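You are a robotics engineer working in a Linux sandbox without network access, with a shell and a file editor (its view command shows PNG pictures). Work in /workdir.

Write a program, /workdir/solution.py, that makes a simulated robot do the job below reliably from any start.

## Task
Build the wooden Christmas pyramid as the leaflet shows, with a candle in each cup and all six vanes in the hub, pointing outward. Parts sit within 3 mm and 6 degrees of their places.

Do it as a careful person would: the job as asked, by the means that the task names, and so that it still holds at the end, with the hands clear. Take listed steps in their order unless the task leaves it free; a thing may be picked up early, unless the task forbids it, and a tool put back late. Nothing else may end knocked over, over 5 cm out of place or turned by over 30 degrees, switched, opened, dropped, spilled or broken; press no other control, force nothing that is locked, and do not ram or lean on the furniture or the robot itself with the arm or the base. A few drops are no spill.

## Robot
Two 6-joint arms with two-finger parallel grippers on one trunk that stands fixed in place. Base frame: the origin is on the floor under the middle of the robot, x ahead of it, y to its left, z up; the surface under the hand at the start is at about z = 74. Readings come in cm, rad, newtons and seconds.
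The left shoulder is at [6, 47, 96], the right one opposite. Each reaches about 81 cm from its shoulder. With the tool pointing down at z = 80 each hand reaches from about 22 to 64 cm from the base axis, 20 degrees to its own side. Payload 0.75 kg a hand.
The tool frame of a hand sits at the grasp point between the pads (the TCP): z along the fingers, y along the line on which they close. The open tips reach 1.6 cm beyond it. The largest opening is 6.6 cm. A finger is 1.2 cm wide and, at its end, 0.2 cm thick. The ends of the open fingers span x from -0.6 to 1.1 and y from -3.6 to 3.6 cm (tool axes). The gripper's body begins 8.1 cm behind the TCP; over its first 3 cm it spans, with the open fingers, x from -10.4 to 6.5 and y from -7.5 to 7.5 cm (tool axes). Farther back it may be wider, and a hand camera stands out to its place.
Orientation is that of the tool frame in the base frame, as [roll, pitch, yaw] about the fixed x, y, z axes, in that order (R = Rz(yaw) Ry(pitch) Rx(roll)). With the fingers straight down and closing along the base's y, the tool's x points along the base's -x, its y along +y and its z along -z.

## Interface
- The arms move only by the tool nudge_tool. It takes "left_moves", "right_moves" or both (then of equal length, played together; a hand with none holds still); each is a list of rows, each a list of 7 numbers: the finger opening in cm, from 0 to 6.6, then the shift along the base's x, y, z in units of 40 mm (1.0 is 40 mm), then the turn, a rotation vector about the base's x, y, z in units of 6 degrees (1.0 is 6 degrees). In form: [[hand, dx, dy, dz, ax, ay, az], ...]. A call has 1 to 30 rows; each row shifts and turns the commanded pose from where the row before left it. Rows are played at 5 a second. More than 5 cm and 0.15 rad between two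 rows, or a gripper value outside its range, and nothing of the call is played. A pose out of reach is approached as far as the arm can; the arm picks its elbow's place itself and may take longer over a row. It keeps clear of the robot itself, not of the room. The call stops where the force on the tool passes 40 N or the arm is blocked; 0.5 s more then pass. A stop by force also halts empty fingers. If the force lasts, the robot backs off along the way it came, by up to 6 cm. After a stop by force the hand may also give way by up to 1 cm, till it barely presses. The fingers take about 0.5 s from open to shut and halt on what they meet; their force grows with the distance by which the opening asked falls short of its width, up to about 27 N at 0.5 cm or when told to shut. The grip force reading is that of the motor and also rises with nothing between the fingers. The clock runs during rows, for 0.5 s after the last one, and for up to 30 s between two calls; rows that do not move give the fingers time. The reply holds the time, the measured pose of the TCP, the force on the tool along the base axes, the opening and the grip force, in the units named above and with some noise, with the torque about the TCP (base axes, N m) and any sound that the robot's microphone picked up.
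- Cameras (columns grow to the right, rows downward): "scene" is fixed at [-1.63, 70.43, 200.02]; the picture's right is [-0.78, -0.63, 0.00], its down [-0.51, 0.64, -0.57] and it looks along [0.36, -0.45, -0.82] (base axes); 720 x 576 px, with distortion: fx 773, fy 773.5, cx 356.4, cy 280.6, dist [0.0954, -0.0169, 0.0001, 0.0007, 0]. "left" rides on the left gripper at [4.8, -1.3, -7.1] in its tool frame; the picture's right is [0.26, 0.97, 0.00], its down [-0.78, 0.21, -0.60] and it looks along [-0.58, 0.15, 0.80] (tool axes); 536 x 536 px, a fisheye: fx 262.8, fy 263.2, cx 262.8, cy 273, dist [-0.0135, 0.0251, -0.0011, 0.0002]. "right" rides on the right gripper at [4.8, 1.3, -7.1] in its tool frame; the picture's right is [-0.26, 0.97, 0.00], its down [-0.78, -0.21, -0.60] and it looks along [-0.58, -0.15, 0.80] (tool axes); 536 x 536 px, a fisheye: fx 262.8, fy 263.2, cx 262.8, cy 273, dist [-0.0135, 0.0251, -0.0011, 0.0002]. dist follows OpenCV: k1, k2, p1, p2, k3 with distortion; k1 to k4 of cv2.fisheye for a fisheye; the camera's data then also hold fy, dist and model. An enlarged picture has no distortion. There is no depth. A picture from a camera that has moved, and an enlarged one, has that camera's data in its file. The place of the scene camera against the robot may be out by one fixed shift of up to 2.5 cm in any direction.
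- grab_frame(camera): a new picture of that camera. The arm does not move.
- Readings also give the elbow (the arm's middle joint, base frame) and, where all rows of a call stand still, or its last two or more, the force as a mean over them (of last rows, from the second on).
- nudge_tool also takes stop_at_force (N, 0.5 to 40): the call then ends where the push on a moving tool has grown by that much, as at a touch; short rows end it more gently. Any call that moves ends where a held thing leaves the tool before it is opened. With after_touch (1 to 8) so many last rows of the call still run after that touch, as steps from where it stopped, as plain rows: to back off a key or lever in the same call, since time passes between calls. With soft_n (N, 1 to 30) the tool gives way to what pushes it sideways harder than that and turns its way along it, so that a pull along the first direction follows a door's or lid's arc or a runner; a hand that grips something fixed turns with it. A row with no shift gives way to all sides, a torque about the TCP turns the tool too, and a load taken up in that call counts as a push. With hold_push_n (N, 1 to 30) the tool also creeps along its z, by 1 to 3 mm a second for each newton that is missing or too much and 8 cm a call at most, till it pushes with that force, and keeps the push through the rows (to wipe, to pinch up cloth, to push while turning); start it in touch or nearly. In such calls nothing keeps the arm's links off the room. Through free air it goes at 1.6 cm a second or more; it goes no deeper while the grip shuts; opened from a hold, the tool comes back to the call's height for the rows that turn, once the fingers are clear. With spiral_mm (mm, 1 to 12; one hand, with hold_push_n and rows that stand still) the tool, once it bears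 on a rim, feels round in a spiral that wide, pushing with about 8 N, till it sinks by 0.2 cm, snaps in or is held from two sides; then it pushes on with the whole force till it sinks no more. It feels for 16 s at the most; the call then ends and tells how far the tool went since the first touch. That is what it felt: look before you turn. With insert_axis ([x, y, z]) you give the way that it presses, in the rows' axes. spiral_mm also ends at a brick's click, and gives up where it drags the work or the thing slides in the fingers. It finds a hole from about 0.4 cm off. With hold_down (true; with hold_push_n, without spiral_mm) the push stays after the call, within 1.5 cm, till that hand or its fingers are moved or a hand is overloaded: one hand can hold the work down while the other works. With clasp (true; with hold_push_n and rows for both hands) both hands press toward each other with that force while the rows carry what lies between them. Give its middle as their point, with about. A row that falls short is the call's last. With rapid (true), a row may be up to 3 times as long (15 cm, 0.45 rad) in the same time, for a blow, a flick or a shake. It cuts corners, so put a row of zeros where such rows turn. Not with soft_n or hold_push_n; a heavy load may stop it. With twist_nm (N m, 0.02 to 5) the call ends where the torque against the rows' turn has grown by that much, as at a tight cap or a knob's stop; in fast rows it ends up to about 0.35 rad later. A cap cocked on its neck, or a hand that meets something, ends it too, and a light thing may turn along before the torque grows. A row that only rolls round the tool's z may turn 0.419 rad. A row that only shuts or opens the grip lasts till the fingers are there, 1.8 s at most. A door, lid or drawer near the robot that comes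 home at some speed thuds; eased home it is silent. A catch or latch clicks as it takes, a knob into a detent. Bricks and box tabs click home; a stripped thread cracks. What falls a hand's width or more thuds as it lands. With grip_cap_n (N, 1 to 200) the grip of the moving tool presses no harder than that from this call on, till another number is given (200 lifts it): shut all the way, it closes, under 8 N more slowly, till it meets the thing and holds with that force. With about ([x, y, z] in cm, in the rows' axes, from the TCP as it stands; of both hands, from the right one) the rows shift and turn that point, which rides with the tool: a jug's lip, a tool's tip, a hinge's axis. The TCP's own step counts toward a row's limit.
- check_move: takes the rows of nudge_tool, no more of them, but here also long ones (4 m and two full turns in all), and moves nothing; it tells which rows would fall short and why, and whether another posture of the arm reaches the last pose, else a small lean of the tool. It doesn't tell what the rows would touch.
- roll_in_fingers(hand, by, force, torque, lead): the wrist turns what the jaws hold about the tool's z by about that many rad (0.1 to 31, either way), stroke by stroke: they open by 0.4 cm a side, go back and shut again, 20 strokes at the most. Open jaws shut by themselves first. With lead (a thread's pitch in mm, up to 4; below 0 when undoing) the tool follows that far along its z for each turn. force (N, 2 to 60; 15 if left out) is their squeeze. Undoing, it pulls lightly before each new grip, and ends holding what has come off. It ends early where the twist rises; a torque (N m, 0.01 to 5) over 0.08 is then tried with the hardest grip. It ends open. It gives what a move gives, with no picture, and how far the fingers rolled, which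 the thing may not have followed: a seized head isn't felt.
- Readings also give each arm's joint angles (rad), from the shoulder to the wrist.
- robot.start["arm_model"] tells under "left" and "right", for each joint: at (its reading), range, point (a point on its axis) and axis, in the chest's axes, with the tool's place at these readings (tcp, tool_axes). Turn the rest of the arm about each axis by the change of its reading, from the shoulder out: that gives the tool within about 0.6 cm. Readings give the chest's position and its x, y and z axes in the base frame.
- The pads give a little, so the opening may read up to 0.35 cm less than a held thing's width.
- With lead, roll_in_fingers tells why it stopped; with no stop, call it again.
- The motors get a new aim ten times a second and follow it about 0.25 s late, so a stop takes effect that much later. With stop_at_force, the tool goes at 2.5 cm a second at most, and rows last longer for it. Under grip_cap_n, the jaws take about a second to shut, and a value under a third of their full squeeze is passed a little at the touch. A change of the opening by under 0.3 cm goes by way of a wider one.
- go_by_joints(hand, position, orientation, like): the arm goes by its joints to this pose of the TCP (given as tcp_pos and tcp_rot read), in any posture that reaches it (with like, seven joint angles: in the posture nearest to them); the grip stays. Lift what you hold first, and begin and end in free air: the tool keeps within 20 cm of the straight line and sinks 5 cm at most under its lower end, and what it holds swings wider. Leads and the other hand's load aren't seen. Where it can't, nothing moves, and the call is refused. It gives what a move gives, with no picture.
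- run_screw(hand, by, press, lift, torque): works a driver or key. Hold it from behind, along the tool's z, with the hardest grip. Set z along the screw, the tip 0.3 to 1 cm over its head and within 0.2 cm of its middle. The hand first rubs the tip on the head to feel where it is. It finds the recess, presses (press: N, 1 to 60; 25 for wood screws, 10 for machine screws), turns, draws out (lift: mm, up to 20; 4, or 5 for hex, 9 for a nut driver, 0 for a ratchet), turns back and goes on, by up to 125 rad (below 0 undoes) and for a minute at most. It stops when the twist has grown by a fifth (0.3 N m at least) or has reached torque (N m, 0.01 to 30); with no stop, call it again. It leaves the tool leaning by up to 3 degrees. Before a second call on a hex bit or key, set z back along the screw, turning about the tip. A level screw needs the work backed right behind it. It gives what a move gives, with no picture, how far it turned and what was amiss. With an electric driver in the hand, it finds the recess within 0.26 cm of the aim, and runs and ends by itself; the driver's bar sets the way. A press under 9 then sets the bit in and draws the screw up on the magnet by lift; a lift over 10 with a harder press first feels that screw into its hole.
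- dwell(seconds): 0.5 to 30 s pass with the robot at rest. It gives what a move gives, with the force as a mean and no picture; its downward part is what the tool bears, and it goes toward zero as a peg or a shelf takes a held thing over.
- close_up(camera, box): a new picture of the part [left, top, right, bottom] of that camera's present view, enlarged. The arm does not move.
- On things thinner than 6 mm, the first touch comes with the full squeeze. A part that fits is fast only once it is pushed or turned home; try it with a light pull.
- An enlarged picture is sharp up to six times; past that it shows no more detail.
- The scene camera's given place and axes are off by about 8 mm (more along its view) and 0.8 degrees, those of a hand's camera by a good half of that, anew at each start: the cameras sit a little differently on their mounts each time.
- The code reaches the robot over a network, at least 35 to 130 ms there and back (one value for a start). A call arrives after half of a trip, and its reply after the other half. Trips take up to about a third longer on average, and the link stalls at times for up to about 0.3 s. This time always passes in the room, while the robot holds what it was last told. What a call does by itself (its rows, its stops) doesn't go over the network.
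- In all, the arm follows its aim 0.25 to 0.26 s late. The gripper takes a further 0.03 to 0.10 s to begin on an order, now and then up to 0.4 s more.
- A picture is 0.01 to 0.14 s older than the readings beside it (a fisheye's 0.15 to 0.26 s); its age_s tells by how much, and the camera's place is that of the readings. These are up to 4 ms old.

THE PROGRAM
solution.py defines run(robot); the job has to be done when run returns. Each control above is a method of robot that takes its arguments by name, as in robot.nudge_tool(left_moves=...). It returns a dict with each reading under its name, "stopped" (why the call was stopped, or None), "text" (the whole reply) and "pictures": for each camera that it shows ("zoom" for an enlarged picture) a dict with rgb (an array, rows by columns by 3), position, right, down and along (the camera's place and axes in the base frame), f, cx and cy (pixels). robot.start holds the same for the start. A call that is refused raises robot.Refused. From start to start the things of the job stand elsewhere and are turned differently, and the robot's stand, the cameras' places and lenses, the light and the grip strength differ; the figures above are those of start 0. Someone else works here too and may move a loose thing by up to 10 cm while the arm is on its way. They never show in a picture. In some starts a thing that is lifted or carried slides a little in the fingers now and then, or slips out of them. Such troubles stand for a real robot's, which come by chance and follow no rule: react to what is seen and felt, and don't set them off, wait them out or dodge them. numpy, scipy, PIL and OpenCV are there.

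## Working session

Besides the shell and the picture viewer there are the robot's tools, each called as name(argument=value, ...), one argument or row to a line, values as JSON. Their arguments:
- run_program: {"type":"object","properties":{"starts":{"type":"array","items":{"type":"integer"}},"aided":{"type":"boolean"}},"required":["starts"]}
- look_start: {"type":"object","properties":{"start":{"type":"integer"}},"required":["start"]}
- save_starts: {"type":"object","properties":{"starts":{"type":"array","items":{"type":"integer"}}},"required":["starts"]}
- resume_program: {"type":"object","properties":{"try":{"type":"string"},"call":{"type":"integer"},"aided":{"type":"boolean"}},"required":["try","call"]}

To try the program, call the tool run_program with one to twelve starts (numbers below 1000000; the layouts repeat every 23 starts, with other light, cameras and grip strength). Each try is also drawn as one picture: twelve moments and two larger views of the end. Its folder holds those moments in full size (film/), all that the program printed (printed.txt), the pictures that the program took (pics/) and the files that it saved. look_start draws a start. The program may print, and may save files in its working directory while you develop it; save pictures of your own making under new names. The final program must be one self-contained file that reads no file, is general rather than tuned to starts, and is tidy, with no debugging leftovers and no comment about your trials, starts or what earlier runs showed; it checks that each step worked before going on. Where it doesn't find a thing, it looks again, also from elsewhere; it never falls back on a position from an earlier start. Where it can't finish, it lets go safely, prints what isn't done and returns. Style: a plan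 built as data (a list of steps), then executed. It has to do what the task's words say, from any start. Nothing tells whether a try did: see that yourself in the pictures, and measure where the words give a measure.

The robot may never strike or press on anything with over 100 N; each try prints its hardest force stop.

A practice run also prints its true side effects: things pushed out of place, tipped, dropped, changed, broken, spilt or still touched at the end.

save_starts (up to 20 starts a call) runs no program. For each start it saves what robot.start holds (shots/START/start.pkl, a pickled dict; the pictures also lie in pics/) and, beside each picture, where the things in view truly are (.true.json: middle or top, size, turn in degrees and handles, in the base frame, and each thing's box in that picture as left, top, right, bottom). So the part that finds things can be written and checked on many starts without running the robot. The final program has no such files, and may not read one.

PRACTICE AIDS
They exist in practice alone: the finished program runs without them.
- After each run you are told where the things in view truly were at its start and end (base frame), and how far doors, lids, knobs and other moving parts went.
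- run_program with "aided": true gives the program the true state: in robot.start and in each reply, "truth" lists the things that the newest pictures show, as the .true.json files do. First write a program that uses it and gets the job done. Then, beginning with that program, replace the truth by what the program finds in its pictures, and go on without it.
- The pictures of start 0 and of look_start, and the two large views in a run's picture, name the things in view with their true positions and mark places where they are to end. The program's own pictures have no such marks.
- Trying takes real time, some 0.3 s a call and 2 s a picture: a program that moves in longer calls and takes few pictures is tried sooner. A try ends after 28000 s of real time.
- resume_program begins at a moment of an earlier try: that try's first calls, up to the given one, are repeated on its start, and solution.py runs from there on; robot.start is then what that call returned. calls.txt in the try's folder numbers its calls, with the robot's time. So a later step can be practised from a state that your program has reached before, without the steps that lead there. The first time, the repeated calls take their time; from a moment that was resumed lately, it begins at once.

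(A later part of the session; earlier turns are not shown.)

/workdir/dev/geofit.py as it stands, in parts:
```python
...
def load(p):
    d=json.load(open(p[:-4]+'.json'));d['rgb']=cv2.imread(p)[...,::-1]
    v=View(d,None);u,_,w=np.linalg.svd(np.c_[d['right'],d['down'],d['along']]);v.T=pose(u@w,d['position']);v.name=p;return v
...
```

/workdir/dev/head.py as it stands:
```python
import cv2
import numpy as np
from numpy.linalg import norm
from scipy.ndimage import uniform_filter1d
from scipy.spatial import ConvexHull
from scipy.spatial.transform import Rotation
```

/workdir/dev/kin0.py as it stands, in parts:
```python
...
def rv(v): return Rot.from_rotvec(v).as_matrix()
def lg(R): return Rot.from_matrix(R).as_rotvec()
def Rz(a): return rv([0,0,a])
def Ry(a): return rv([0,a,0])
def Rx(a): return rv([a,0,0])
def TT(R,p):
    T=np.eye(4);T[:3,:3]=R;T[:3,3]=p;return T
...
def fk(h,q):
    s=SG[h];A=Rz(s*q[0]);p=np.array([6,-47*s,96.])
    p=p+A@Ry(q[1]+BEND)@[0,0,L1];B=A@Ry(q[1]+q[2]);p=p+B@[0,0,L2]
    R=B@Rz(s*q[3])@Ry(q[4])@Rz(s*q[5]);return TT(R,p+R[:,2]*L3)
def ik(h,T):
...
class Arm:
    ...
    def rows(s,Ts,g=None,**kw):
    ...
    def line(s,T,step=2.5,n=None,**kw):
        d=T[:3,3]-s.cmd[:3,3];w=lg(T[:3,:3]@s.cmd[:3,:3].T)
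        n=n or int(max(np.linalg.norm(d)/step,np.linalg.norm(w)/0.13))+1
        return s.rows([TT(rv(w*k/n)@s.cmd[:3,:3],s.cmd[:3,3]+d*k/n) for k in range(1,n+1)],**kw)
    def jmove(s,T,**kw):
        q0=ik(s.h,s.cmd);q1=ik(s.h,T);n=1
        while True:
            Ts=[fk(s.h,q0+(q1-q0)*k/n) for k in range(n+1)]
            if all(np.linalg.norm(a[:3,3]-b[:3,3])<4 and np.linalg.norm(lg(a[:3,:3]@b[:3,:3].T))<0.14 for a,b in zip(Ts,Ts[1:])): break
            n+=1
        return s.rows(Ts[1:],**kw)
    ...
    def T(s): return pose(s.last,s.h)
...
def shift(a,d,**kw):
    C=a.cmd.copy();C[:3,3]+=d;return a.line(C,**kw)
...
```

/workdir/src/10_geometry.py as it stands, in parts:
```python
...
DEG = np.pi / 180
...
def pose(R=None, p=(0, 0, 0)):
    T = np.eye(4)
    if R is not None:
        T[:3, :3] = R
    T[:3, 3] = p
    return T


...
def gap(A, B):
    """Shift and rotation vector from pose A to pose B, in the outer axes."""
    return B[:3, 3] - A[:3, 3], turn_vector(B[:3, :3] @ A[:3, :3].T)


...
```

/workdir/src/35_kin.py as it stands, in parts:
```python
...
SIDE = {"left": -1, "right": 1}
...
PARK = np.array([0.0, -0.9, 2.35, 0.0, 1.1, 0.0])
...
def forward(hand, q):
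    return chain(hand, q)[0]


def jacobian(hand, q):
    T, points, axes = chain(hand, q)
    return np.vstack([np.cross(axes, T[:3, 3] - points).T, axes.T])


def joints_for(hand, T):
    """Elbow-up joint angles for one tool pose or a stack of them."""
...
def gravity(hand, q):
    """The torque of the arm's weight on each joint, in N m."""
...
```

```bash
cd /workdir; cat dev/kin0.py > solution.py; cat >> solution.py <<'EOF'
def run(robot):
    h='left';a=Arm(robot,h)
    q=np.array([0.7,0.15,1.55,0.1,0.9,0.1]);T=fk(h,q)
    a.last=robot.go_by_joints(hand=h,position=T[:3,3].tolist(),orientation=Rot.from_matrix(T[:3,:3]).as_euler('xyz').tolist(),like=np.insert(q,2,0).tolist());a.cmd=T.copy()
    f=open('log.txt','w')
    def e(): return (ik(h,a.T)-ik(h,a.cmd))*1000
    def dw(s): a.last=robot.dwell(seconds=s)
    t0=time.time()
    for sg in (1,-1):
        a.rows([fk(h,q-sg*0.04*k) for k in (.5,1,1,1,.75,.5,.25,0)]);t=a.last['t']
        for s in (0,.5,.5,1,1,2,3,4,8,10):
            if s: dw(s)
            print('creep %.1f'%(a.last['t']-t),e().round(1),file=f)
    print('time',time.time()-t0,file=f)
    for ax in range(6):
        for d in ([.03,.03,.03,.03,.03,-.12,.2,-.3,.5] if ax<3 else [.004,.004,.004,.004,-.012,.02,-.04]):
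            if ax in (1,4) and abs(d) in (.03,.004): continue
            T0=a.T;C=a.cmd.copy();v=np.eye(3)[ax%3]*d
            if ax<3: C[:3,3]+=v
            else: C[:3,:3]=rv(v)@C[:3,:3]
            a.rows([C]);dw(20)
            print(ax,d,(a.T[:3,3]-T0[:3,3]).round(2),(lg(a.T[:3,:3]@T0[:3,:3].T)*1000).round(0),e().round(1),file=f)
    print('time',time.time()-t0,a.last['text'],file=f)
EOF
```

```text
(no output)
```

run_program(
  starts=[22],
  aided=true,
)

```text
start 22: the program ran to its end; ended at 913 s after 99 calls; force stops 0; side effects: none; picture: runs/011_start22/film.png
truly, at the start (base frame, cm): pyramid base middle [51.4, 0.7, 83.0], turned -93.0 degrees; small red candle middle [33.3, 27.8, 78.1], turned -95.0 degrees; small red candle middle [32.9, 23.8, 78.1], turned -95.0 degrees; small red candle middle [32.6, 19.9, 78.1], turned -95.0 degrees; small red candle middle [32.2, 15.9, 78.1], turned -95.0 degrees; carousel spindle middle [47.0, 20.4, 83.9], turned -72.0 degrees; turned fir middle [41.5, 42.7, 78.0], turned 41.0 degrees; red crossbar middle [66.5, 22.6, 74.6], turned 86.0 degrees; fan hub middle [62.7, -29.6, 76.6], turned 7.0 degrees; fan vane middle [32.7, -46.7, 75.0], turned -93.0 degrees; fan vane middle [34.1, -9.5, 75.0], turned -139.0 degrees; fan vane middle [31.2, 4.6, 75.0], turned 76.0 degrees; fan vane middle [62.9, -17.8, 75.0], turned -21.0 degrees; fan vane middle [41.2, -36.5, 76.6], turned 0.0 degrees; fan vane middle [54.3, -44.0, 75.0], turned 144.0 degrees; vane block middle [37.0, -29.0, 75.3], turned -90.0 degrees
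truly, at the end (base frame, cm): pyramid base middle [51.4, 0.7, 83.0], turned -93.0 degrees; small red candle middle [33.3, 27.8, 78.1], turned -95.0 degrees; small red candle middle [32.9, 23.8, 78.1], turned -95.0 degrees; small red candle middle [32.6, 19.9, 78.1], turned -95.0 degrees; small red candle middle [32.2, 15.9, 78.1], turned -95.0 degrees; carousel spindle middle [47.0, 20.4, 83.9], turned -72.0 degrees; turned fir middle [41.5, 42.7, 78.0], turned 41.0 degrees; red crossbar middle [66.5, 22.6, 74.6], turned 86.0 degrees; fan hub middle [62.7, -29.6, 76.6], turned 7.0 degrees; fan vane middle [32.7, -46.7, 75.0], turned -93.0 degrees; fan vane middle [34.1, -9.5, 75.0], turned -139.0 degrees; fan vane middle [31.2, 4.6, 75.0], turned 76.0 degrees; fan vane middle [62.9, -17.8, 75.0], turned -21.0 degrees; fan vane middle [41.2, -36.5, 76.6], turned 0.0 degrees; fan vane middle [54.3, -44.0, 75.0], turned 144.0 degrees; vane block middle [37.0, -29.0, 75.3], turned -90.0 degrees
```

```bash
cd /workdir; cat $(ls -d runs/*_start22 | tail -1)/log.txt
```

```text
creep 0.0 [ -0.4   3.7   4.8 -11.6   1.7   3.6]
creep 1.1 [ -0.2   3.6   6.6 -11.6   0.1   3.6]
creep 2.2 [ -0.2   3.6   6.9 -10.7   1.7   2.6]
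creep 3.8 [ -0.    3.6   8.6 -10.7   0.    2.6]
creep 5.4 [ -0.2   4.4   8.6 -10.2   1.3   2.4]
creep 8.0 [  0.    4.6   9.6 -10.2   1.    2.7]
creep 11.6 [ 1.4  6.3  8.4 -8.2  1.9  4.7]
creep 16.2 [ 0.9  7.5  9.9 -6.2  1.1  3.1]
creep 24.8 [ 1.4  6.5 14.3 -7.4 -1.2  4.2]
creep 35.4 [ 2.3  7.9 15.1 -7.5 -1.5  5.2]
creep 0.0 [ 5.3 27.6 19.7  1.5  3.   5.4]
creep 1.2 [ 6.3 27.9 16.3 -2.3  3.3  8.3]
creep 2.3 [ 5.4 27.9 14.7  0.7  4.7  5.8]
creep 3.9 [ 5.6 26.9 14.   0.2  4.4  6.1]
creep 5.5 [ 5.8 26.4 12.9 -0.3  4.   6.4]
creep 8.2 [ 5.1 24.9 13.6 -0.2  2.9  5.4]
creep 11.8 [ 5.5 24.5 11.1 -2.1  4.6  8.7]
creep 16.4 [ 5.7 22.9 10.4 -2.9  2.9  8.9]
creep 25.0 [ 5.1 22.1  8.2 -3.   4.1  8.3]
creep 35.6 [ 4.3 19.9  7.4 -3.1  4.2  7.4]
time 28.724745512008667
0 0.03 [0.02 0.02 0.13] [-2. -3. -0.] [ 4.4 16.5  8.9 -3.9  2.1  7.5]
0 0.03 [0.01 0.06 0.04] [0. 0. 0.] [ 3.6 14.5 10.3 -3.5  2.8  6.5]
0 0.03 [0.03 0.03 0.03] [-0. -1.  0.] [ 3.1 13.2 11.4 -3.3  2.1  5.9]
0 0.03 [ 0.04  0.04 -0.02] [0. 0. 0.] [ 2.2 12.7 12.7 -2.7  1.4  4.6]
0 0.03 [0.02 0.01 0.01] [0. 0. 0.] [ 2.1 12.1 13.1 -2.7  1.5  4.6]
0 -0.12 [-0.03  0.02 -0.02] [0. 0. 0.] [ 0.3 14.1 11.1 -1.5  1.7  2.3]
0 0.2 [ 0.15 -0.04  0.15] [-3. -3. -1.] [ 1.2 10.8 12.1 -0.3 -0.1  1.9]
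0 -0.3 [-0.16  0.04 -0.25] [ 4.  3. -1.] [-1.7 17.5  9.5  1.3  1.2 -2.9]
0 0.5 [ 0.26 -0.04  0.25] [-4. -3.  0.] [ 2.6  8.2 15.5 -0.6 -1.   2.2]
1 -0.12 [ 0.13 -0.04  0.08] [-1. -2.  1.] [-0.6  8.3 13.2  0.5 -0.6 -0.5]
1 0.2 [-0.02  0.12 -0.1 ] [2. 3. 1.] [ 1.2 12.1 10.3 -0.9  2.2  3.3]
1 -0.3 [ 0.07 -0.16  0.07] [-0. -4. -1.] [-1.8  8.6 13.6 -0.6 -0.9 -1.7]
1 0.5 [-0.08  0.32 -0.33] [3. 9. 0.] [ 1.5 16.6 11.3  0.5  1.7  2.3]
2 0.03 [0.01 0.07 0.05] [-1. -2.  1.] [ 0.4 14.2 14.6  0.4 -1.1  1.8]
2 0.03 [0.01 0.03 0.04] [-0. -1.  1.] [ 0.  13.2 15.9 -0.1 -2.5  2.4]
2 0.03 [-0.01  0.02  0.06] [0. 0. 0.] [-0.2 12.3 16.1  0.  -1.8  2.2]
2 0.03 [0.   0.01 0.03] [ 0.  0. -2.] [-0.9 12.2 16.3  1.7 -1.6 -1.1]
2 0.03 [0.04 0.01 0.1 ] [ 0. -1.  1.] [-0.9 12.1 14.2 -0.5 -0.5  1.1]
2 -0.12 [ 0.   -0.03 -0.04] [-1. -0. -1.] [-1.  11.9 12.2  1.2  0.8 -0.9]
2 0.2 [-0.03  0.02  0.07] [1. 2. 0.] [-1.  12.2 15.5  1.7 -0.8 -1.2]
2 -0.3 [ 0.06 -0.03 -0.1 ] [-2. -3.  2.] [-0.6 11.5 11.1 -0.7  0.1  2.1]
2 0.5 [-0.02  0.01  0.31] [ 3.  3. -1.] [-0.3 13.5 13.2 -1.3  0.3  1.4]
3 0.004 [ 0.03 -0.02  0.07] [-1. -2. -0.] [-1.6 12.  14.5  2.8 -3.9 -1.1]
3 0.004 [-0.02  0.08  0.02] [10.  2. -3.] [-1.9 12.9 10.6  0.1  5.  -3.1]
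3 0.004 [ 0.   -0.03 -0.01] [0. 0. 1.] [-2.4 12.2 13.   3.4  0.9 -3.4]
3 0.004 [0.03 0.03 0.04] [ 8. -1. -1.] [-2.3 13.   9.8  0.1  4.8 -3.7]
3 -0.012 [-0.02 -0.14 -0.15] [-14.   2.   2.] [-0.2 16.3 10.2  1.2  1.2  0.2]
3 0.02 [0.06 0.2  0.14] [20. -4. -1.] [-3.9 11.6 12.8  1.   1.1 -4.4]
3 -0.04 [-0.02 -0.26 -0.28] [-34.   3.   3.] [ 3.3 21.1  6.8 -8.9  2.9  8.9]
4 -0.012 [-0.02  0.12 -0.14] [-3. -9.  1.] [-0.2 19.1 14.1 -2.2 -1.3  4.5]
4 0.02 [-0.14 -0.02  0.35] [-4. 18. -2.] [ 1.  12.3 13.1 -0.1  2.7  3.7]
4 -0.04 [ 0.2   0.05 -0.35] [ 10. -40.  -0.] [ 0.1 21.3 10.  -7.8  3.1  4.6]
5 0.004 [-0.08  0.    0.15] [-0. -1. -0.] [ 0.4 18.2  9.5 -5.4  6.1  0.1]
5 0.004 [-0.01  0.03  0.1 ] [-3. -2. -1.] [-1.9 15.4 11.1  1.2  4.8 -9.8]
5 0.004 [ 0.   -0.05  0.07] [-5.  3.  6.] [-2.7 15.6  9.1  6.2  5.6 -9.2]
5 0.004 [0.03 0.07 0.06] [ 3. -0.  7.] [-2.9 15.1  7.   1.9  9.3 -5.4]
5 -0.012 [ 0.   -0.04  0.02] [ 0. -5. -5.] [ 1.1 13.8  9.2 -9.2  4.   8.5]
5 0.02 [ 0.03 -0.02  0.04] [-1.  2. 18.] [-0.6 15.3  5.7 -3.9  7.1  3.4]
5 -0.04 [-0.14 -0.07  0.01] [ -2.   1. -45.] [ 1.6 13.2  8.4 -1.7  6.4 -0.2]
time 321.8836989402771 t: 913.0
left_tcp_pos: [43.81, 13.67, 103.23]
left_tcp_rot: [-2.977, 0.532, 2.605]
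left_force: [-0.9, 0.3, -0.7]
left_mean force: [-0.88, 0.1, -0.24]
left_moment: [0.04, 0.0, 0.03]
left_gripper_width: 6.63
left_gripper_force: 0.1
left_joint angles: [0.689, 0.15, 0.0, 1.574, 0.112, 0.874, 0.059]
left_elbow: [13.99, 40.47, 124.68]
right_tcp_pos: [32.53, -13.63, 98.79]
right_tcp_rot: [-3.124, -0.012, -3.137]
right_force: [0.0, -0.6, -0.2]
right_mean force: [-0.01, 0.03, -0.04]
right_moment: [-0.04, 0.01, -0.02]
right_gripper_width: 6.59
right_gripper_force: 0.1
right_joint angles: [0.901, 0.258, 0.0, 1.471, 0.0, 1.435, 0.894]
right_elbow: [14.32, -36.27, 123.46]
chest position: [0.01, -0.0, 96.01]
chest axes: [[1.0, 0.0, 0.0], [0.0, 1.0, 0.0], [0.0, 0.0, 1.0]]
```

```bash
cd /workdir; cat dev/kin0.py > solution.py; cat >> solution.py <<'EOF'
def run(robot):
    h='left';a=Arm(robot,h)
    q=np.array([0.7,0.15,1.55,0.1,0.9,0.1]);T=fk(h,q)
    def sync(T):
        q=ik(h,T)
        a.last=robot.go_by_joints(hand=h,position=T[:3,3].tolist(),orientation=Rot.from_matrix(T[:3,:3]).as_euler('xyz').tolist(),like=np.insert(q,2,0).tolist());a.cmd=T.copy()
    f=open('log.txt','w')
    def e(): return (ik(h,a.T)-ik(h,a.cmd))*1000
    def dw(s): a.last=robot.dwell(seconds=s)
    def txt(): return ' | '.join(l for l in a.last['text'].split('\n') if not l.startswith(('right','chest','left_j','left_el','left_grip','left_mo')))
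    for kw in ({},dict(soft_n=30),dict(stop_at_force=30)):
        sync(T);a.line(TT(T[:3,:3],T[:3,3]+[1,1,0]),n=4);out=[];t=a.last['t']
        for k in range(16):
            T0=a.T;shift(a,[.04,.04,0],n=2,**kw);out.append((a.T[:3,3]-T0[:3,3])*100)
        print(kw,a.last['t']-t,'\n',np.array(out).T.round().astype(int),e().round(),file=f)
        print(txt(),file=f)
    P=TT(Rz(np.pi-.3)@Rx(np.pi)@Ry(-.4),[54,38,90]);a.g=0;sync(P);shift(a,[0,0,-11]);print(txt(),e().round(),file=f)
    for kw in (dict(hold_push_n=2),dict(hold_push_n=2),dict(hold_push_n=5),dict(hold_push_n=3,spiral_mm=3)):
        a.rows([a.cmd]*8,insert_axis=[0,0,-1],**kw);print(kw,txt(),e().round(),file=f)
        a.rows([a.cmd]*3);print('  still',txt(),file=f)
    for k in range(6):
        shift(a,[0,0,.4]);print('  up',txt(),e().round(),file=f)
    for k in range(12):
        shift(a,[0,0,-.3]);print('  down',txt(),e().round(),file=f)
    shift(a,[0,0,4]);shift(a,[0,0,-1.5]);shift(a,[0,0,-4],n=20,stop_at_force=3);print(txt(),e().round(),file=f)
    shift(a,[0,0,15]);sync(T)
    b=Arm(robot,'right')
    A=TT(np.c_[[0,-.7071,.7071],[1,0,0],[0,-.7071,-.7071]]*[1,-1,1],[42,2,100]);a.jmove(A);print(txt(),file=f)
    B=TT(np.c_[[0,.5,.866],[1,0,0],[0,.866,-.5]],[42,-18,100]);b.jmove(B)
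    print(robot.check_move(right_moves=[[3,0,.5,0,0,0,0]]*10)['text'],file=f)
    print(robot.check_move(right_moves=[[3,0,0,0,0,.866,-.5]]*15+[[3,0,.5,0,0,0,0]]*10)['text'],file=f)
    robot.grab_frame(camera='right');robot.grab_frame(camera='left')
    for k in range(7):
        shift(b,[0,2,0],g=3);print(b.T[:3,3],a.T[:3,3],b.last['stopped'],b.last['text'].split('t: ')[0],file=f)
EOF
```

```text
(no output)
```

run_program(
  starts=[22],
  aided=true,
)

```text
start 22: the program ran to its end; ended at 125 s after 100 calls; force stops 0; side effects: none; picture: runs/012_start22/film.png
truly, at the start (base frame, cm): pyramid base middle [51.4, 0.7, 83.0], turned -93.0 degrees; small red candle middle [33.3, 27.8, 78.1], turned -95.0 degrees; small red candle middle [32.9, 23.8, 78.1], turned -95.0 degrees; small red candle middle [32.6, 19.9, 78.1], turned -95.0 degrees; small red candle middle [32.2, 15.9, 78.1], turned -95.0 degrees; carousel spindle middle [47.0, 20.4, 83.9], turned -72.0 degrees; turned fir middle [41.5, 42.7, 78.0], turned 41.0 degrees; red crossbar middle [66.5, 22.6, 74.6], turned 86.0 degrees; fan hub middle [62.7, -29.6, 76.6], turned 7.0 degrees; fan vane middle [32.7, -46.7, 75.0], turned -93.0 degrees; fan vane middle [34.1, -9.5, 75.0], turned -139.0 degrees; fan vane middle [31.2, 4.6, 75.0], turned 76.0 degrees; fan vane middle [62.9, -17.8, 75.0], turned -21.0 degrees; fan vane middle [41.2, -36.5, 76.6], turned 0.0 degrees; fan vane middle [54.3, -44.0, 75.0], turned 144.0 degrees; vane block middle [37.0, -29.0, 75.3], turned -90.0 degrees
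truly, at the end (base frame, cm): pyramid base middle [51.4, 0.7, 83.0], turned -93.0 degrees; small red candle middle [33.3, 27.8, 78.1], turned -95.0 degrees; small red candle middle [32.9, 23.8, 78.1], turned -95.0 degrees; small red candle middle [32.6, 19.9, 78.1], turned -95.0 degrees; small red candle middle [32.2, 15.9, 78.1], turned -95.0 degrees; carousel spindle middle [47.0, 20.4, 83.9], turned -72.0 degrees; turned fir middle [41.5, 42.7, 78.0], turned 41.0 degrees; red crossbar middle [66.5, 22.6, 74.6], turned 86.0 degrees; fan hub middle [62.7, -29.6, 76.6], turned 7.0 degrees; fan vane middle [32.7, -46.7, 75.0], turned -93.0 degrees; fan vane middle [34.1, -9.5, 75.0], turned -139.0 degrees; fan vane middle [31.2, 4.6, 75.0], turned 76.0 degrees; fan vane middle [62.9, -17.8, 75.0], turned -21.0 degrees; fan vane middle [41.2, -36.5, 76.6], turned 0.0 degrees; fan vane middle [54.3, -44.0, 75.0], turned 144.0 degrees; candle block middle [32.7, 21.8, 75.0], turned -95.0 degrees
STOP t: 107.5
left_tcp_pos: [52.75, 38.89, 75.79]
left_tcp_rot: [-3.14, 0.386, 2.841]
left_force: [-0.4, 0.5, 0.2]
left_moment: [-0.02, -0.19, 0.01]
left_gripper_width: 0.02
left_gripper_force: 23.0
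left_joint angles: [0.147, 0.579, 0.0, 1.894, 0.204, 0.293, -0.339]
left_elbow: [27.3, 44.19, 117.79]
right_tcp_pos: [32.5, -13.65, 98.83]
right_tcp_rot: [-3.124, -0.012, -3.136]
right_force: [0.3, 0.9, 0.0]
right_moment: [-0.01, -0.03, 0.04]
right_gripper_width: 6.59
right_gripper_force: 0.1
right_joint angles: [0.901, 0.258, 0.0, 1.471, 0.0, 1.435, 0.895]
right_elbow: [14.32, -36.27, 123.46]
left joints allow a turn about the tool's z of: [2.618, -3.316]
chest position: [-0.01, 0.0, 96.01]
chest axes: [[1.0, 0.0, 0.0], [0.0, 1.0, 0.0001], [0.0, -0.0001, 1.0]]
stopped in row 10 (left hand): the force on the tool changed by as much as was asked; the commanded pose now lies on the row's line, as far along as the tool got
```

```bash
cd /workdir; cat $(ls -d runs/*_start22 | tail -1)/log.txt | sed 's/left_//g'
```

```text
{} 16.3 
 [[ 0  1  7  0  8  0  5 11  0  1  5  1  4  5  1  3]
 [ 1  0 10  0  7  0 10  7  1  1  8  1 10  5  0  3]
 [ 2  3 -1  1  4  2  1  2  1  1 -1  2  2  2  2  1]] [ 5. 17. 12. -3.  4.  7.]
t: 19.3 | tcp_pos: [44.9, 14.91, 102.49] | tcp_rot: [-2.972, 0.49, 2.627] | force: [-1.1, -0.4, -0.1] | left joints allow a turn about the tool's z of: [2.967, -2.967]
{'soft_n': 30} 16.299999999999997 
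 [[ 0  2  5 11  0  1 11  1  2  1  5  5  1  6  5  2]
 [-1  2  5 11  0  1 14  0  2  2 11  2  0  7  5  1]
 [ 2  1  2  3  1  2  3  1  1  1  0  1  2  3  2 -1]] [ 4. 16. 12. -3.  2.  6.]
t: 37.9 | tcp_pos: [44.95, 14.92, 102.6] | tcp_rot: [-2.972, 0.494, 2.627] | force: [-2.5, 1.1, -1.2] | left joints allow a turn about the tool's z of: [2.967, -2.967]
{'stop_at_force': 30} 16.299999999999997 
 [[ 5  0  5  1  4  1  2  9  1  1  8  0  5  0 11  0]
 [ 9  0  6  0 12  2  1  7  1  1  9  0  6  1 14  0]
 [ 0  0  0  0  3  1  1  1  0  1  0  0  1  0  1  1]] [ 5. 15. 12. -3.  2.  7.]
t: 56.5 | tcp_pos: [44.93, 14.93, 102.62] | tcp_rot: [-2.972, 0.494, 2.627] | force: [-1.6, 0.2, -0.4] | left joints allow a turn about the tool's z of: [2.967, -2.967]
t: 59.4 | tcp_pos: [53.71, 37.98, 78.75] | tcp_rot: [-3.14, 0.391, 2.841] | force: [1.2, -1.0, 1.5] | left joints allow a turn about the tool's z of: [2.793, -3.316] [ 1.  2.  5. -0.  2.  1.]
{'hold_push_n': 2} t: 61.6 | tcp_pos: [53.73, 37.99, 77.49] | tcp_rot: [-3.14, 0.391, 2.84] | force: [0.6, -0.7, 2.5] | mean force: [0.53, -0.78, 2.17] | left joints allow a turn about the tool's z of: [2.793, -3.316] [  1.  32.   5.  13. -28. -15.]
  still t: 62.9 | tcp_pos: [53.71, 38.0, 77.47] | tcp_rot: [-3.14, 0.391, 2.84] | force: [0.3, 0.2, 1.4] | mean force: [0.75, -0.64, 2.25] | left joints allow a turn about the tool's z of: [2.793, -3.316]
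{'hold_push_n': 2} t: 65.1 | tcp_pos: [53.64, 38.03, 76.16] | tcp_rot: [-3.138, 0.389, 2.841] | force: [-0.2, -0.5, 2.2] | mean force: [0.07, -0.66, 2.26] | left joints allow a turn about the tool's z of: [2.793, -3.316] [ -0.  64.   7.  34. -58. -36.]
  still t: 66.3 | tcp_pos: [53.63, 38.04, 76.14] | tcp_rot: [-3.138, 0.389, 2.841] | force: [0.1, -0.8, 1.6] | mean force: [-0.32, -0.52, 2.08] | left joints allow a turn about the tool's z of: [2.793, -3.316]
{'hold_push_n': 5} t: 68.5 | tcp_pos: [53.64, 38.03, 75.78] | tcp_rot: [-3.14, 0.389, 2.838] | force: [-1.1, 0.6, 4.5] | mean force: [-3.85, 0.49, 8.2] | left joints allow a turn about the tool's z of: [2.793, -3.316] [ -0.  73.   6.  35. -67. -41.]
  still t: 69.7 | tcp_pos: [53.63, 38.02, 75.78] | tcp_rot: [-3.14, 0.389, 2.838] | force: [-0.3, -0.7, 2.9] | mean force: [-0.57, -0.48, 3.18] | left joints allow a turn about the tool's z of: [2.793, -3.316]
{'hold_push_n': 3, 'spiral_mm': 3} t: 87.2 | tcp_pos: [52.94, 38.21, 75.78] | tcp_rot: [-3.138, 0.391, 2.831] | force: [3.9, -2.8, 1.8] | mean force: [-0.56, -0.82, 6.49] | left joints allow a turn about the tool's z of: [2.618, -3.316] | the left tool went since the first touch: [-0.68, 0.18, 0.0] [ -4.  58.  39.  69. -85. -84.]
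  still t: 88.4 | tcp_pos: [52.93, 38.22, 75.79] | tcp_rot: [-3.138, 0.391, 2.831] | force: [4.5, -2.4, 0.5] | mean force: [3.72, -2.79, 1.57] | left joints allow a turn about the tool's z of: [2.618, -3.316]
  up t: 89.2 | tcp_pos: [52.76, 38.35, 75.79] | tcp_rot: [-3.138, 0.382, 2.827] | force: [4.7, -1.6, -1.2] | left joints allow a turn about the tool's z of: [2.618, -3.316] [ -7.  65.  41.  69. -84. -91.]
  up t: 90.0 | tcp_pos: [52.51, 38.63, 75.8] | tcp_rot: [-3.136, 0.37, 2.829] | force: [5.4, -2.4, -3.9] | left joints allow a turn about the tool's z of: [2.618, -3.316] [-13.  71.  45.  69. -81. -95.]
  up t: 90.8 | tcp_pos: [52.38, 38.79, 76.09] | tcp_rot: [-3.136, 0.367, 2.83] | force: [5.0, -1.2, -4.3] | left joints allow a turn about the tool's z of: [2.618, -3.316] [-16.  70.  51.  68. -83. -96.]
  up t: 91.7 | tcp_pos: [52.39, 38.78, 76.5] | tcp_rot: [-3.136, 0.367, 2.83] | force: [4.3, 0.3, -3.0] | left joints allow a turn about the tool's z of: [2.793, -3.316] [-15.  69.  52.  65. -83. -93.]
  up t: 92.5 | tcp_pos: [52.39, 38.82, 76.83] | tcp_rot: [-3.136, 0.366, 2.834] | force: [4.6, -1.0, -3.3] | left joints allow a turn about the tool's z of: [2.793, -3.316] [-16.  69.  54.  59. -85. -83.]
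  up t: 93.3 | tcp_pos: [52.38, 38.82, 77.15] | tcp_rot: [-3.134, 0.367, 2.836] | force: [4.0, 0.2, -3.6] | left joints allow a turn about the tool's z of: [2.793, -3.316] [-16.  70.  56.  63. -88. -86.]
  down t: 94.1 | tcp_pos: [52.46, 38.8, 77.16] | tcp_rot: [-3.137, 0.371, 2.836] | force: [5.0, -1.5, -2.1] | left joints allow a turn about the tool's z of: [2.793, -3.316] [-15.  63.  55.  55. -86. -77.]
  down t: 94.9 | tcp_pos: [52.6, 38.81, 77.22] | tcp_rot: [-3.136, 0.377, 2.841] | force: [3.2, -1.5, -0.5] | left joints allow a turn about the tool's z of: [2.793, -3.316] [-16.  57.  53.  56. -83. -74.]
  down t: 95.8 | tcp_pos: [52.65, 38.81, 77.24] | tcp_rot: [-3.135, 0.38, 2.843] | force: [-0.8, -0.7, 1.5] | left joints allow a turn about the tool's z of: [2.793, -3.316] [-16.  50.  52.  58. -78. -74.]
  down t: 96.6 | tcp_pos: [52.68, 38.78, 77.05] | tcp_rot: [-3.136, 0.384, 2.843] | force: [-1.0, -0.6, 2.3] | left joints allow a turn about the tool's z of: [2.793, -3.316] [-15.  48.  53.  60. -81. -74.]
  down t: 97.4 | tcp_pos: [52.71, 38.8, 76.82] | tcp_rot: [-3.136, 0.384, 2.843] | force: [-1.5, 0.1, 2.5] | left joints allow a turn about the tool's z of: [2.793, -3.316] [-16.  47.  51.  61. -79. -76.]
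  down t: 98.2 | tcp_pos: [52.69, 38.79, 76.5] | tcp_rot: [-3.136, 0.384, 2.843] | force: [-1.6, -0.3, 2.1] | left joints allow a turn about the tool's z of: [2.618, -3.316] [-16.  48.  51.  63. -79. -78.]
  down t: 99.0 | tcp_pos: [52.69, 38.82, 76.1] | tcp_rot: [-3.136, 0.384, 2.842] | force: [-1.4, -0.4, 1.6] | left joints allow a turn about the tool's z of: [2.618, -3.316] [-17.  51.  50.  69. -81. -86.]
  down t: 99.9 | tcp_pos: [52.67, 38.81, 75.88] | tcp_rot: [-3.136, 0.384, 2.843] | force: [-1.6, -0.4, 2.7] | left joints allow a turn about the tool's z of: [2.618, -3.316] [-16.  50.  50.  68. -79. -84.]
  down t: 100.7 | tcp_pos: [52.67, 38.82, 75.79] | tcp_rot: [-3.136, 0.384, 2.842] | force: [-3.6, 0.8, 5.8] | left joints allow a turn about the tool's z of: [2.618, -3.316] [-17.  45.  49.  69. -74. -85.]
  down t: 101.5 | tcp_pos: [52.69, 38.83, 75.77] | tcp_rot: [-3.135, 0.386, 2.843] | force: [-9.0, 1.4, 14.4] | left joints allow a turn about the tool's z of: [2.618, -3.316] [-17.  38.  50.  72. -69. -88.]
  down t: 102.3 | tcp_pos: [52.7, 38.83, 75.75] | tcp_rot: [-3.133, 0.388, 2.843] | force: [-13.6, 1.9, 21.6] | left joints allow a turn about the tool's z of: [2.618, -3.316] [-18.  32.  50.  81. -64. -97.]
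  down t: 103.1 | tcp_pos: [52.71, 38.84, 75.74] | tcp_rot: [-3.131, 0.387, 2.843] | force: [-17.5, 3.1, 27.5] | left joints allow a turn about the tool's z of: [2.618, -3.491] [ -20.   25.   49.   84.  -54. -101.]
t: 107.5 | tcp_pos: [52.75, 38.89, 75.79] | tcp_rot: [-3.14, 0.386, 2.841] | force: [-0.4, 0.5, 0.2] | left joints allow a turn about the tool's z of: [2.618, -3.316] | stopped in row 10 (left hand): the force on the tool changed by as much as was asked; the commanded pose now lies on the row's line, as far along as the tool got [-17. -13.  49.  34. -19. -50.]
t: 115.0 | tcp_pos: [41.86, 2.39, 98.78] | tcp_rot: [3.126, -0.761, -1.566] | force: [-5.0, 4.9, -1.5] | left joints allow a turn about the tool's z of: [4.887, -1.047]
every row is in reach
right hand would fall short: row 22, 23, 24, 25 (row 22: joint 6 at its end (1 is at the shoulder); short by 2.1 cm and 0.0 rad; another posture of the arm reaches the last pose)
[ 41.75 -16.12  99.83] [41.86  2.39 98.78] None 
[ 41.81 -14.12  99.91] [41.86  2.39 98.78] None 
[ 41.79 -12.09  99.82] [41.86  2.39 98.78] None 
[ 41.84 -10.09  99.9 ] [41.86  2.39 98.78] None 
[41.89 -8.08 99.82] [41.86  2.39 98.78] None 
[41.82 -6.09 99.74] [41.86  2.39 98.78] None 
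[41.86 -4.18 99.67] [41.86  2.39 98.78] None 
```

```bash
cd /workdir; cat dev/head.py src/10_geometry.py src/35_kin.py > solution.py; cat >> solution.py <<'EOF'
import pickle
class Drive:
    def __init__(s,robot,h):
        s.robot,s.h,s.last=robot,h,robot.start;s.aim=s.T;s.log=[]
        s.play=np.array([4,10,8,4,3,6])*1e-3
    @property
    def T(s): return pose(Rotation.from_euler('xyz',s.last[s.h+'_tcp_rot']).as_matrix(),s.last[s.h+'_tcp_pos'])
    @property
    def q(s): return joints_for(s.h,s.T)
    def sync(s,q):
        T=forward(s.h,q);s.last=s.robot.go_by_joints(hand=s.h,position=T[:3,3].tolist(),orientation=Rotation.from_matrix(T[:3,:3]).as_euler('xyz').tolist(),like=np.insert(q,2,0).tolist());s.aim=T
    def send(s,cs):
        rows=[];q0=s.q
        for c in cs:
            T=forward(s.h,c);d,w=gap(s.aim,T);rows.append([6.6,*(d/4).tolist(),*(w/6/DEG).tolist()]);s.aim=T
        s.last=s.robot.nudge_tool(**{s.h+'_moves':rows})
        return q0
def run(robot):
    rng=np.random.default_rng(1);log=[]
    for h in SIDE:
        a=Drive(robot,h)
        for q in ([.7,.15,1.55,.1,.9,.1],[.2,.6,.9,.5,.8,-1],[.1,-.4,2.1,-.4,1.1,2],[.6,.5,.8,-.9,1.2,1]):
            q=np.array(q);a.sync(q)
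            for k in range(14):
                d=rng.choice([-1,1],6);des=a.q+d*rng.uniform(.002,.012,6)*(1 if k%2 else 3)
                c=des-0.0029*gravity(h,des)+d*a.play
                q0=a.send([c,c]);log.append((h,k,q0,des,c,a.q,np.r_[a.last[h+'_force'],a.last[h+'_moment']]))
        a.sync(PARK)
    pickle.dump(log,open('log.pkl','wb'))
EOF
```

```text
(no output)
```

run_program(
  starts=[22,5,8],
  aided=true,
)

```text
start 22: the program crashed; ended at 62 s after 57 calls; force stops 0; side effects: none; picture: runs/013_start22/film.png
truly, at the start (base frame, cm): pyramid base middle [51.4, 0.7, 83.0], turned -93.0 degrees; small red candle middle [33.3, 27.8, 78.1], turned -95.0 degrees; small red candle middle [32.9, 23.8, 78.1], turned -95.0 degrees; small red candle middle [32.6, 19.9, 78.1], turned -95.0 degrees; small red candle middle [32.2, 15.9, 78.1], turned -95.0 degrees; carousel spindle middle [47.0, 20.4, 83.9], turned -72.0 degrees; turned fir middle [41.5, 42.7, 78.0], turned 41.0 degrees; red crossbar middle [66.5, 22.6, 74.6], turned 86.0 degrees; fan hub middle [62.7, -29.6, 76.6], turned 7.0 degrees; fan vane middle [32.7, -46.7, 75.0], turned -93.0 degrees; fan vane middle [34.1, -9.5, 75.0], turned -139.0 degrees; fan vane middle [31.2, 4.6, 75.0], turned 76.0 degrees; fan vane middle [62.9, -17.8, 75.0], turned -21.0 degrees; fan vane middle [41.2, -36.5, 76.6], turned 0.0 degrees; fan vane middle [54.3, -44.0, 75.0], turned 144.0 degrees; vane block middle [37.0, -29.0, 75.3], turned -90.0 degrees
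truly, at the end (base frame, cm): pyramid base middle [51.4, 0.7, 83.0], turned -93.0 degrees; small red candle middle [33.3, 27.8, 78.1], turned -95.0 degrees; small red candle middle [32.9, 23.8, 78.1], turned -95.0 degrees; small red candle middle [32.6, 19.9, 78.1], turned -95.0 degrees; small red candle middle [32.2, 15.9, 78.1], turned -95.0 degrees; carousel spindle middle [47.0, 20.4, 83.9], turned -72.0 degrees; turned fir middle [41.5, 42.7, 78.0], turned 41.0 degrees; red crossbar middle [66.5, 22.6, 74.6], turned 86.0 degrees; fan hub middle [62.7, -29.6, 76.6], turned 7.0 degrees; fan vane middle [32.7, -46.7, 75.0], turned -93.0 degrees; fan vane middle [34.1, -9.5, 75.0], turned -139.0 degrees; fan vane middle [31.2, 4.6, 75.0], turned 76.0 degrees; fan vane middle [62.9, -17.8, 75.0], turned -21.0 degrees; fan vane middle [41.2, -36.5, 76.6], turned 0.0 degrees; fan vane middle [54.3, -44.0, 75.0], turned 144.0 degrees; vane block middle [37.0, -29.0, 75.3], turned -90.0 degrees
Traceback (most recent call last):
  File "solution.py", line 191, in run
    q0=a.send([c,c]);log.append((h,k,q0,des,c,a.q,np.r_[a.last[h+'_force'],a.last[h+'_moment']]))
  File "solution.py", line 180, in send
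    s.last=s.robot.nudge_tool(**{s.h+'_moves':rows})
           ~~~~~~~~~~~~~~~~~~^^^^^^^^^^^^^^^^^^^^^^^
Refused: row 1 steps farther than a row can; nothing moved

start 5: the program crashed; ended at 88 s after 84 calls; force stops 0; side effects: none; picture: runs/013_start5/film.png
truly, at the start (base frame, cm): pyramid base middle [54.5, 0.4, 83.0], turned 19.0 degrees; small red candle middle [34.6, 28.9, 78.1], turned -84.0 degrees; small red candle middle [35.0, 25.0, 78.1], turned -84.0 degrees; small red candle middle [35.4, 21.0, 78.1], turned -84.0 degrees; small red candle middle [35.9, 17.0, 78.1], turned -84.0 degrees; carousel spindle middle [49.2, 41.6, 83.9], turned 66.0 degrees; turned fir middle [55.5, 20.8, 78.0], turned 65.0 degrees; red crossbar middle [70.9, 22.7, 74.6], turned -8.0 degrees; fan hub middle [46.5, -22.9, 76.6], turned 96.0 degrees; fan vane middle [33.3, -4.3, 75.0], turned 46.0 degrees; fan vane middle [59.8, -32.2, 75.0], turned -105.0 degrees; fan vane middle [31.6, -40.2, 75.0], turned -112.0 degrees; fan vane middle [41.2, -31.5, 76.6], turned 0.0 degrees; fan vane middle [31.1, -26.7, 75.0], turned 75.0 degrees; fan vane middle [57.7, -42.9, 75.0], turned -23.0 degrees; candle block middle [35.2, 23.0, 75.0], turned -84.0 degrees
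truly, at the end (base frame, cm): pyramid base middle [54.5, 0.4, 83.0], turned 19.0 degrees; small red candle middle [34.6, 28.9, 78.1], turned -84.0 degrees; small red candle middle [35.0, 25.0, 78.1], turned -84.0 degrees; small red candle middle [35.4, 21.0, 78.1], turned -84.0 degrees; small red candle middle [35.9, 17.0, 78.1], turned -84.0 degrees; carousel spindle middle [49.2, 41.6, 83.9], turned 66.0 degrees; turned fir middle [55.5, 20.8, 78.0], turned 65.0 degrees; red crossbar middle [70.9, 22.7, 74.6], turned -8.0 degrees; fan hub middle [46.5, -22.9, 76.6], turned 96.0 degrees; fan vane middle [33.3, -4.3, 75.0], turned 46.0 degrees; fan vane middle [59.8, -32.2, 75.0], turned -105.0 degrees; fan vane middle [31.6, -40.2, 75.0], turned -112.0 degrees; fan vane middle [41.2, -31.5, 76.6], turned 0.0 degrees; fan vane middle [31.1, -26.7, 75.0], turned 75.0 degrees; fan vane middle [57.7, -42.9, 75.0], turned -23.0 degrees; pyramid leaflet middle [87.4, -5.4, 87.3], turned -102.0 degrees
Traceback (most recent call last):
  File "solution.py", line 191, in run
    q0=a.send([c,c]);log.append((h,k,q0,des,c,a.q,np.r_[a.last[h+'_force'],a.last[h+'_moment']]))
  File "solution.py", line 180, in send
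    s.last=s.robot.nudge_tool(**{s.h+'_moves':rows})
           ~~~~~~~~~~~~~~~~~~^^^^^^^^^^^^^^^^^^^^^^^
Refused: row 1 steps farther than a row can; nothing moved

start 8: the program crashed; ended at 90 s after 84 calls; force stops 0; side effects: none; picture: runs/013_start8/film.png
truly, at the start (base frame, cm): pyramid base middle [51.1, -3.3, 83.0], turned 90.0 degrees; small red candle middle [27.9, 29.2, 78.1], turned -78.0 degrees; small red candle middle [28.8, 25.3, 78.1], turned -78.0 degrees; small red candle middle [29.7, 21.4, 78.1], turned -78.0 degrees; small red candle middle [30.5, 17.5, 78.1], turned -78.0 degrees; carousel spindle middle [38.2, 24.6, 83.4], turned 103.0 degrees; turned fir middle [30.6, -2.9, 78.0], turned 42.0 degrees; red crossbar middle [58.3, 24.1, 74.6], turned 53.0 degrees; fan hub middle [57.5, -26.9, 76.6], turned -75.0 degrees; fan vane middle [41.7, -20.1, 75.0], turned -177.0 degrees; fan vane middle [30.7, -13.6, 75.0], turned 177.0 degrees; fan vane middle [26.3, -34.9, 75.0], turned 86.0 degrees; fan vane middle [45.4, -29.6, 75.0], turned -13.0 degrees; fan vane middle [48.8, -41.0, 75.0], turned -10.0 degrees; fan vane middle [34.7, -44.8, 75.3], turned 93.0 degrees; spindle block middle [42.5, 15.9, 75.0], turned -88.0 degrees
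truly, at the end (base frame, cm): pyramid base middle [51.1, -3.3, 83.0], turned 90.0 degrees; small red candle middle [27.9, 29.2, 78.1], turned -78.0 degrees; small red candle middle [28.8, 25.3, 78.1], turned -78.0 degrees; small red candle middle [29.7, 21.4, 78.1], turned -78.0 degrees; small red candle middle [30.5, 17.5, 78.1], turned -78.0 degrees; carousel spindle middle [38.2, 24.6, 83.4], turned 103.0 degrees; turned fir middle [30.6, -2.9, 78.0], turned 42.0 degrees; red crossbar middle [58.3, 24.1, 74.6], turned 53.0 degrees; fan hub middle [57.5, -26.9, 76.6], turned -75.0 degrees; fan vane middle [41.7, -20.1, 75.0], turned -177.0 degrees; fan vane middle [30.7, -13.6, 75.0], turned 177.0 degrees; fan vane middle [26.3, -34.9, 75.0], turned 86.0 degrees; fan vane middle [45.4, -29.6, 75.0], turned -13.0 degrees; fan vane middle [48.8, -41.0, 75.0], turned -10.0 degrees; fan vane middle [34.7, -44.8, 75.3], turned 93.0 degrees; pyramid leaflet middle [76.5, 1.3, 87.3], turned -90.0 degrees
Traceback (most recent call last):
  File "solution.py", line 191, in run
    q0=a.send([c,c]);log.append((h,k,q0,des,c,a.q,np.r_[a.last[h+'_force'],a.last[h+'_moment']]))
  File "solution.py", line 180, in send
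    s.last=s.robot.nudge_tool(**{s.h+'_moves':rows})
           ~~~~~~~~~~~~~~~~~~^^^^^^^^^^^^^^^^^^^^^^^
Refused: row 1 steps farther than a row can; nothing moved
```

```bash
cd /workdir; cat > dev/fric.py <<'EOF'
for f in ['dev/head.py','src/10_geometry.py','src/35_kin.py']: exec(open('/workdir/'+f).read())
import pickle,glob
np.set_printoptions(precision=2,suppress=True,linewidth=200)
for f in sorted(glob.glob('runs/013_*/log.pkl')):
    L=pickle.load(open(f,'rb'))
    for h in SIDE:
        q0,des,c,q,F=[np.array([l[i] for l in L if l[0]==h]) for i in range(2,7)]
        g=np.array([gravity(h,x) for x in q]);tau=np.array([jacobian(h,x).T@(f_*[.01,.01,.01,1,1,1]) for x,f_ in zip(q,F)])
        out=[]
        for j in range(6):
            d=np.sign(des-q0)[:,j];m=(q-q0)[:,j]*d>.002;A=np.c_[d,g[:,j],np.ones(len(d))][m];b=(c-q)[m,j]*1e3
            x=np.linalg.lstsq(A,b,rcond=1e-6)[0];A2=np.c_[(c-q)[:,j],g[:,j],np.ones(len(d))];k=np.linalg.lstsq(A2,-tau[:,j],rcond=1e-6)[0]
            out.append([*x,np.std(b-A@x),k[0],m.mean()])
        print(f,h);print(np.array(out).T)
EOF
python3 dev/fric.py
```

```text
(no output)
```

```bash
cd /workdir; tail -n 14 runs/013_start22/calls.txt | cut -c1-300; tail -n 3 runs/013_start5/calls.txt | cut -c1-300; ls runs/013_start5; grep -h -o '{"name": "pyramid leaflet[^}]*}' shots/*/pics/*.true.json | head -5
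```

```text
43 47.6 s nudge_tool
44 48.7 s nudge_tool
45 49.7 s nudge_tool
46 52.0 s go_by_joints
47 53.0 s nudge_tool
48 54.0 s nudge_tool
49 55.0 s nudge_tool
50 56.0 s nudge_tool
51 57.1 s nudge_tool
52 58.1 s nudge_tool
53 59.1 s nudge_tool
54 60.1 s nudge_tool
55 61.1 s nudge_tool
56 62.1 s nudge_tool
81 85.9 s nudge_tool
82 86.8 s nudge_tool
83 87.9 s nudge_tool
calls.txt
film
film.png
pics
printed.txt
solution.py
```

```bash
cd /workdir; sed -i 's/(1 if k%2 else 3)/(1 if k%2 else 2)/' solution.py; sed -i 's/013_/014_/' dev/fric.py
```

```text
(no output)
```

run_program(
  starts=[22,5],
  aided=true,
)

```text
start 22: the program ran to its end; ended at 137 s after 122 calls; force stops 0; side effects: none; picture: runs/014_start22/film.png
truly, at the start (base frame, cm): pyramid base middle [51.4, 0.7, 83.0], turned -93.0 degrees; small red candle middle [33.3, 27.8, 78.1], turned -95.0 degrees; small red candle middle [32.9, 23.8, 78.1], turned -95.0 degrees; small red candle middle [32.6, 19.9, 78.1], turned -95.0 degrees; small red candle middle [32.2, 15.9, 78.1], turned -95.0 degrees; carousel spindle middle [47.0, 20.4, 83.9], turned -72.0 degrees; turned fir middle [41.5, 42.7, 78.0], turned 41.0 degrees; red crossbar middle [66.5, 22.6, 74.6], turned 86.0 degrees; fan hub middle [62.7, -29.6, 76.6], turned 7.0 degrees; fan vane middle [32.7, -46.7, 75.0], turned -93.0 degrees; fan vane middle [34.1, -9.5, 75.0], turned -139.0 degrees; fan vane middle [31.2, 4.6, 75.0], turned 76.0 degrees; fan vane middle [62.9, -17.8, 75.0], turned -21.0 degrees; fan vane middle [41.2, -36.5, 76.6], turned 0.0 degrees; fan vane middle [54.3, -44.0, 75.0], turned 144.0 degrees; vane block middle [37.0, -29.0, 75.3], turned -90.0 degrees
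truly, at the end (base frame, cm): pyramid base middle [51.4, 0.7, 83.0], turned -93.0 degrees; small red candle middle [33.3, 27.8, 78.1], turned -95.0 degrees; small red candle middle [32.9, 23.8, 78.1], turned -95.0 degrees; small red candle middle [32.6, 19.9, 78.1], turned -95.0 degrees; small red candle middle [32.2, 15.9, 78.1], turned -95.0 degrees; carousel spindle middle [47.0, 20.4, 83.9], turned -72.0 degrees; turned fir middle [41.5, 42.7, 78.0], turned 41.0 degrees; red crossbar middle [66.5, 22.6, 74.6], turned 86.0 degrees; fan hub middle [62.7, -29.6, 76.6], turned 7.0 degrees; fan vane middle [32.7, -46.7, 75.0], turned -93.0 degrees; fan vane middle [34.1, -9.5, 75.0], turned -139.0 degrees; fan vane middle [31.2, 4.6, 75.0], turned 76.0 degrees; fan vane middle [62.9, -17.8, 75.0], turned -21.0 degrees; fan vane middle [41.2, -36.5, 76.6], turned 0.0 degrees; fan vane middle [54.3, -44.0, 75.0], turned 144.0 degrees; vane block middle [37.0, -29.0, 75.3], turned -90.0 degrees

start 5: the program ran to its end; ended at 130 s after 122 calls; force stops 0; side effects: none; picture: runs/014_start5/film.png
truly, at the start (base frame, cm): pyramid base middle [54.5, 0.4, 83.0], turned 19.0 degrees; small red candle middle [34.6, 28.9, 78.1], turned -84.0 degrees; small red candle middle [35.0, 25.0, 78.1], turned -84.0 degrees; small red candle middle [35.4, 21.0, 78.1], turned -84.0 degrees; small red candle middle [35.9, 17.0, 78.1], turned -84.0 degrees; carousel spindle middle [49.2, 41.6, 83.9], turned 66.0 degrees; turned fir middle [55.5, 20.8, 78.0], turned 65.0 degrees; red crossbar middle [70.9, 22.7, 74.6], turned -8.0 degrees; fan hub middle [46.5, -22.9, 76.6], turned 96.0 degrees; fan vane middle [33.3, -4.3, 75.0], turned 46.0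 degrees; fan vane middle [59.8, -32.2, 75.0], turned -105.0 degrees; fan vane middle [31.6, -40.2, 75.0], turned -112.0 degrees; fan vane middle [41.2, -31.5, 76.6], turned 0.0 degrees; fan vane middle [31.1, -26.7, 75.0], turned 75.0 degrees; fan vane middle [57.7, -42.9, 75.0], turned -23.0 degrees; candle block middle [35.2, 23.0, 75.0], turned -84.0 degrees
truly, at the end (base frame, cm): pyramid base middle [54.5, 0.4, 83.0], turned 19.0 degrees; small red candle middle [34.6, 28.9, 78.1], turned -84.0 degrees; small red candle middle [35.0, 25.0, 78.1], turned -84.0 degrees; small red candle middle [35.4, 21.0, 78.1], turned -84.0 degrees; small red candle middle [35.9, 17.0, 78.1], turned -84.0 degrees; carousel spindle middle [49.2, 41.6, 83.9], turned 66.0 degrees; turned fir middle [55.5, 20.8, 78.0], turned 65.0 degrees; red crossbar middle [70.9, 22.7, 74.6], turned -8.0 degrees; fan hub middle [46.5, -22.9, 76.6], turned 96.0 degrees; fan vane middle [33.3, -4.3, 75.0], turned 46.0 degrees; fan vane middle [59.8, -32.2, 75.0], turned -105.0 degrees; fan vane middle [31.6, -40.2, 75.0], turned -112.0 degrees; fan vane middle [41.2, -31.5, 76.6], turned 0.0 degrees; fan vane middle [31.1, -26.7, 75.0], turned 75.0 degrees; fan vane middle [57.7, -42.9, 75.0], turned -23.0 degrees; vane block middle [37.0, -29.0, 75.3], turned -90.0 degrees
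```

```bash
cd /workdir; python3 dev/fric.py
```

```text
runs/014_start22/log.pkl left
[[  3.49  11.41   5.47   1.55   0.79   4.78]
 [  0.    -2.57 -22.71 -13.09   9.57  -0.  ]
 [ -0.16  -1.03  74.78   0.51  -4.09   0.91]
 [  1.81   4.48   6.45   3.78   4.01   4.33]
 [ 20.34  47.39  93.5   19.58  -3.33   5.93]
 [  0.96   0.8    0.89   0.98   0.96   0.98]]
runs/014_start22/log.pkl right
[[  3.68   9.79   7.14   1.47   1.55   3.35]
 [  0.    -2.83  -2.1   -4.72  -2.52  -0.  ]
 [ -0.4   -0.04  -2.93  -0.72  -1.33  -0.11]
 [  2.14   3.91   4.71   3.68   3.94   4.7 ]
 [ 32.64  44.2  102.46   3.94  14.24   3.93]
 [  0.95   0.88   0.89   0.96   0.98   0.95]]
runs/014_start5/log.pkl left
[[  4.33   9.46   6.03   2.27   1.67   4.55]
 [  0.    -2.8    7.21 -11.03 -10.37   0.  ]
 [ -0.3    0.4  -39.32   1.01   0.89  -1.29]
 [  1.79   3.67   8.76   3.02   4.07   4.57]
 [ 28.93  42.92  60.97  -0.73  67.52   5.62]
 [  0.86   0.84   0.91   0.93   0.96   0.86]]
runs/014_start5/log.pkl right
[[  3.71  11.28   7.5    2.12   1.91   6.52]
 [  0.    -2.26  -3.58 -10.01  -2.87   0.  ]
 [  0.02  -2.98   1.27  -1.01   0.2   -0.72]
 [  2.04   3.79   4.55   3.23   3.46   2.96]
 [ 64.23  41.99 133.73   5.43 -42.37   6.23]
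 [  0.96   0.8    0.84   0.98   0.95   0.91]]
```

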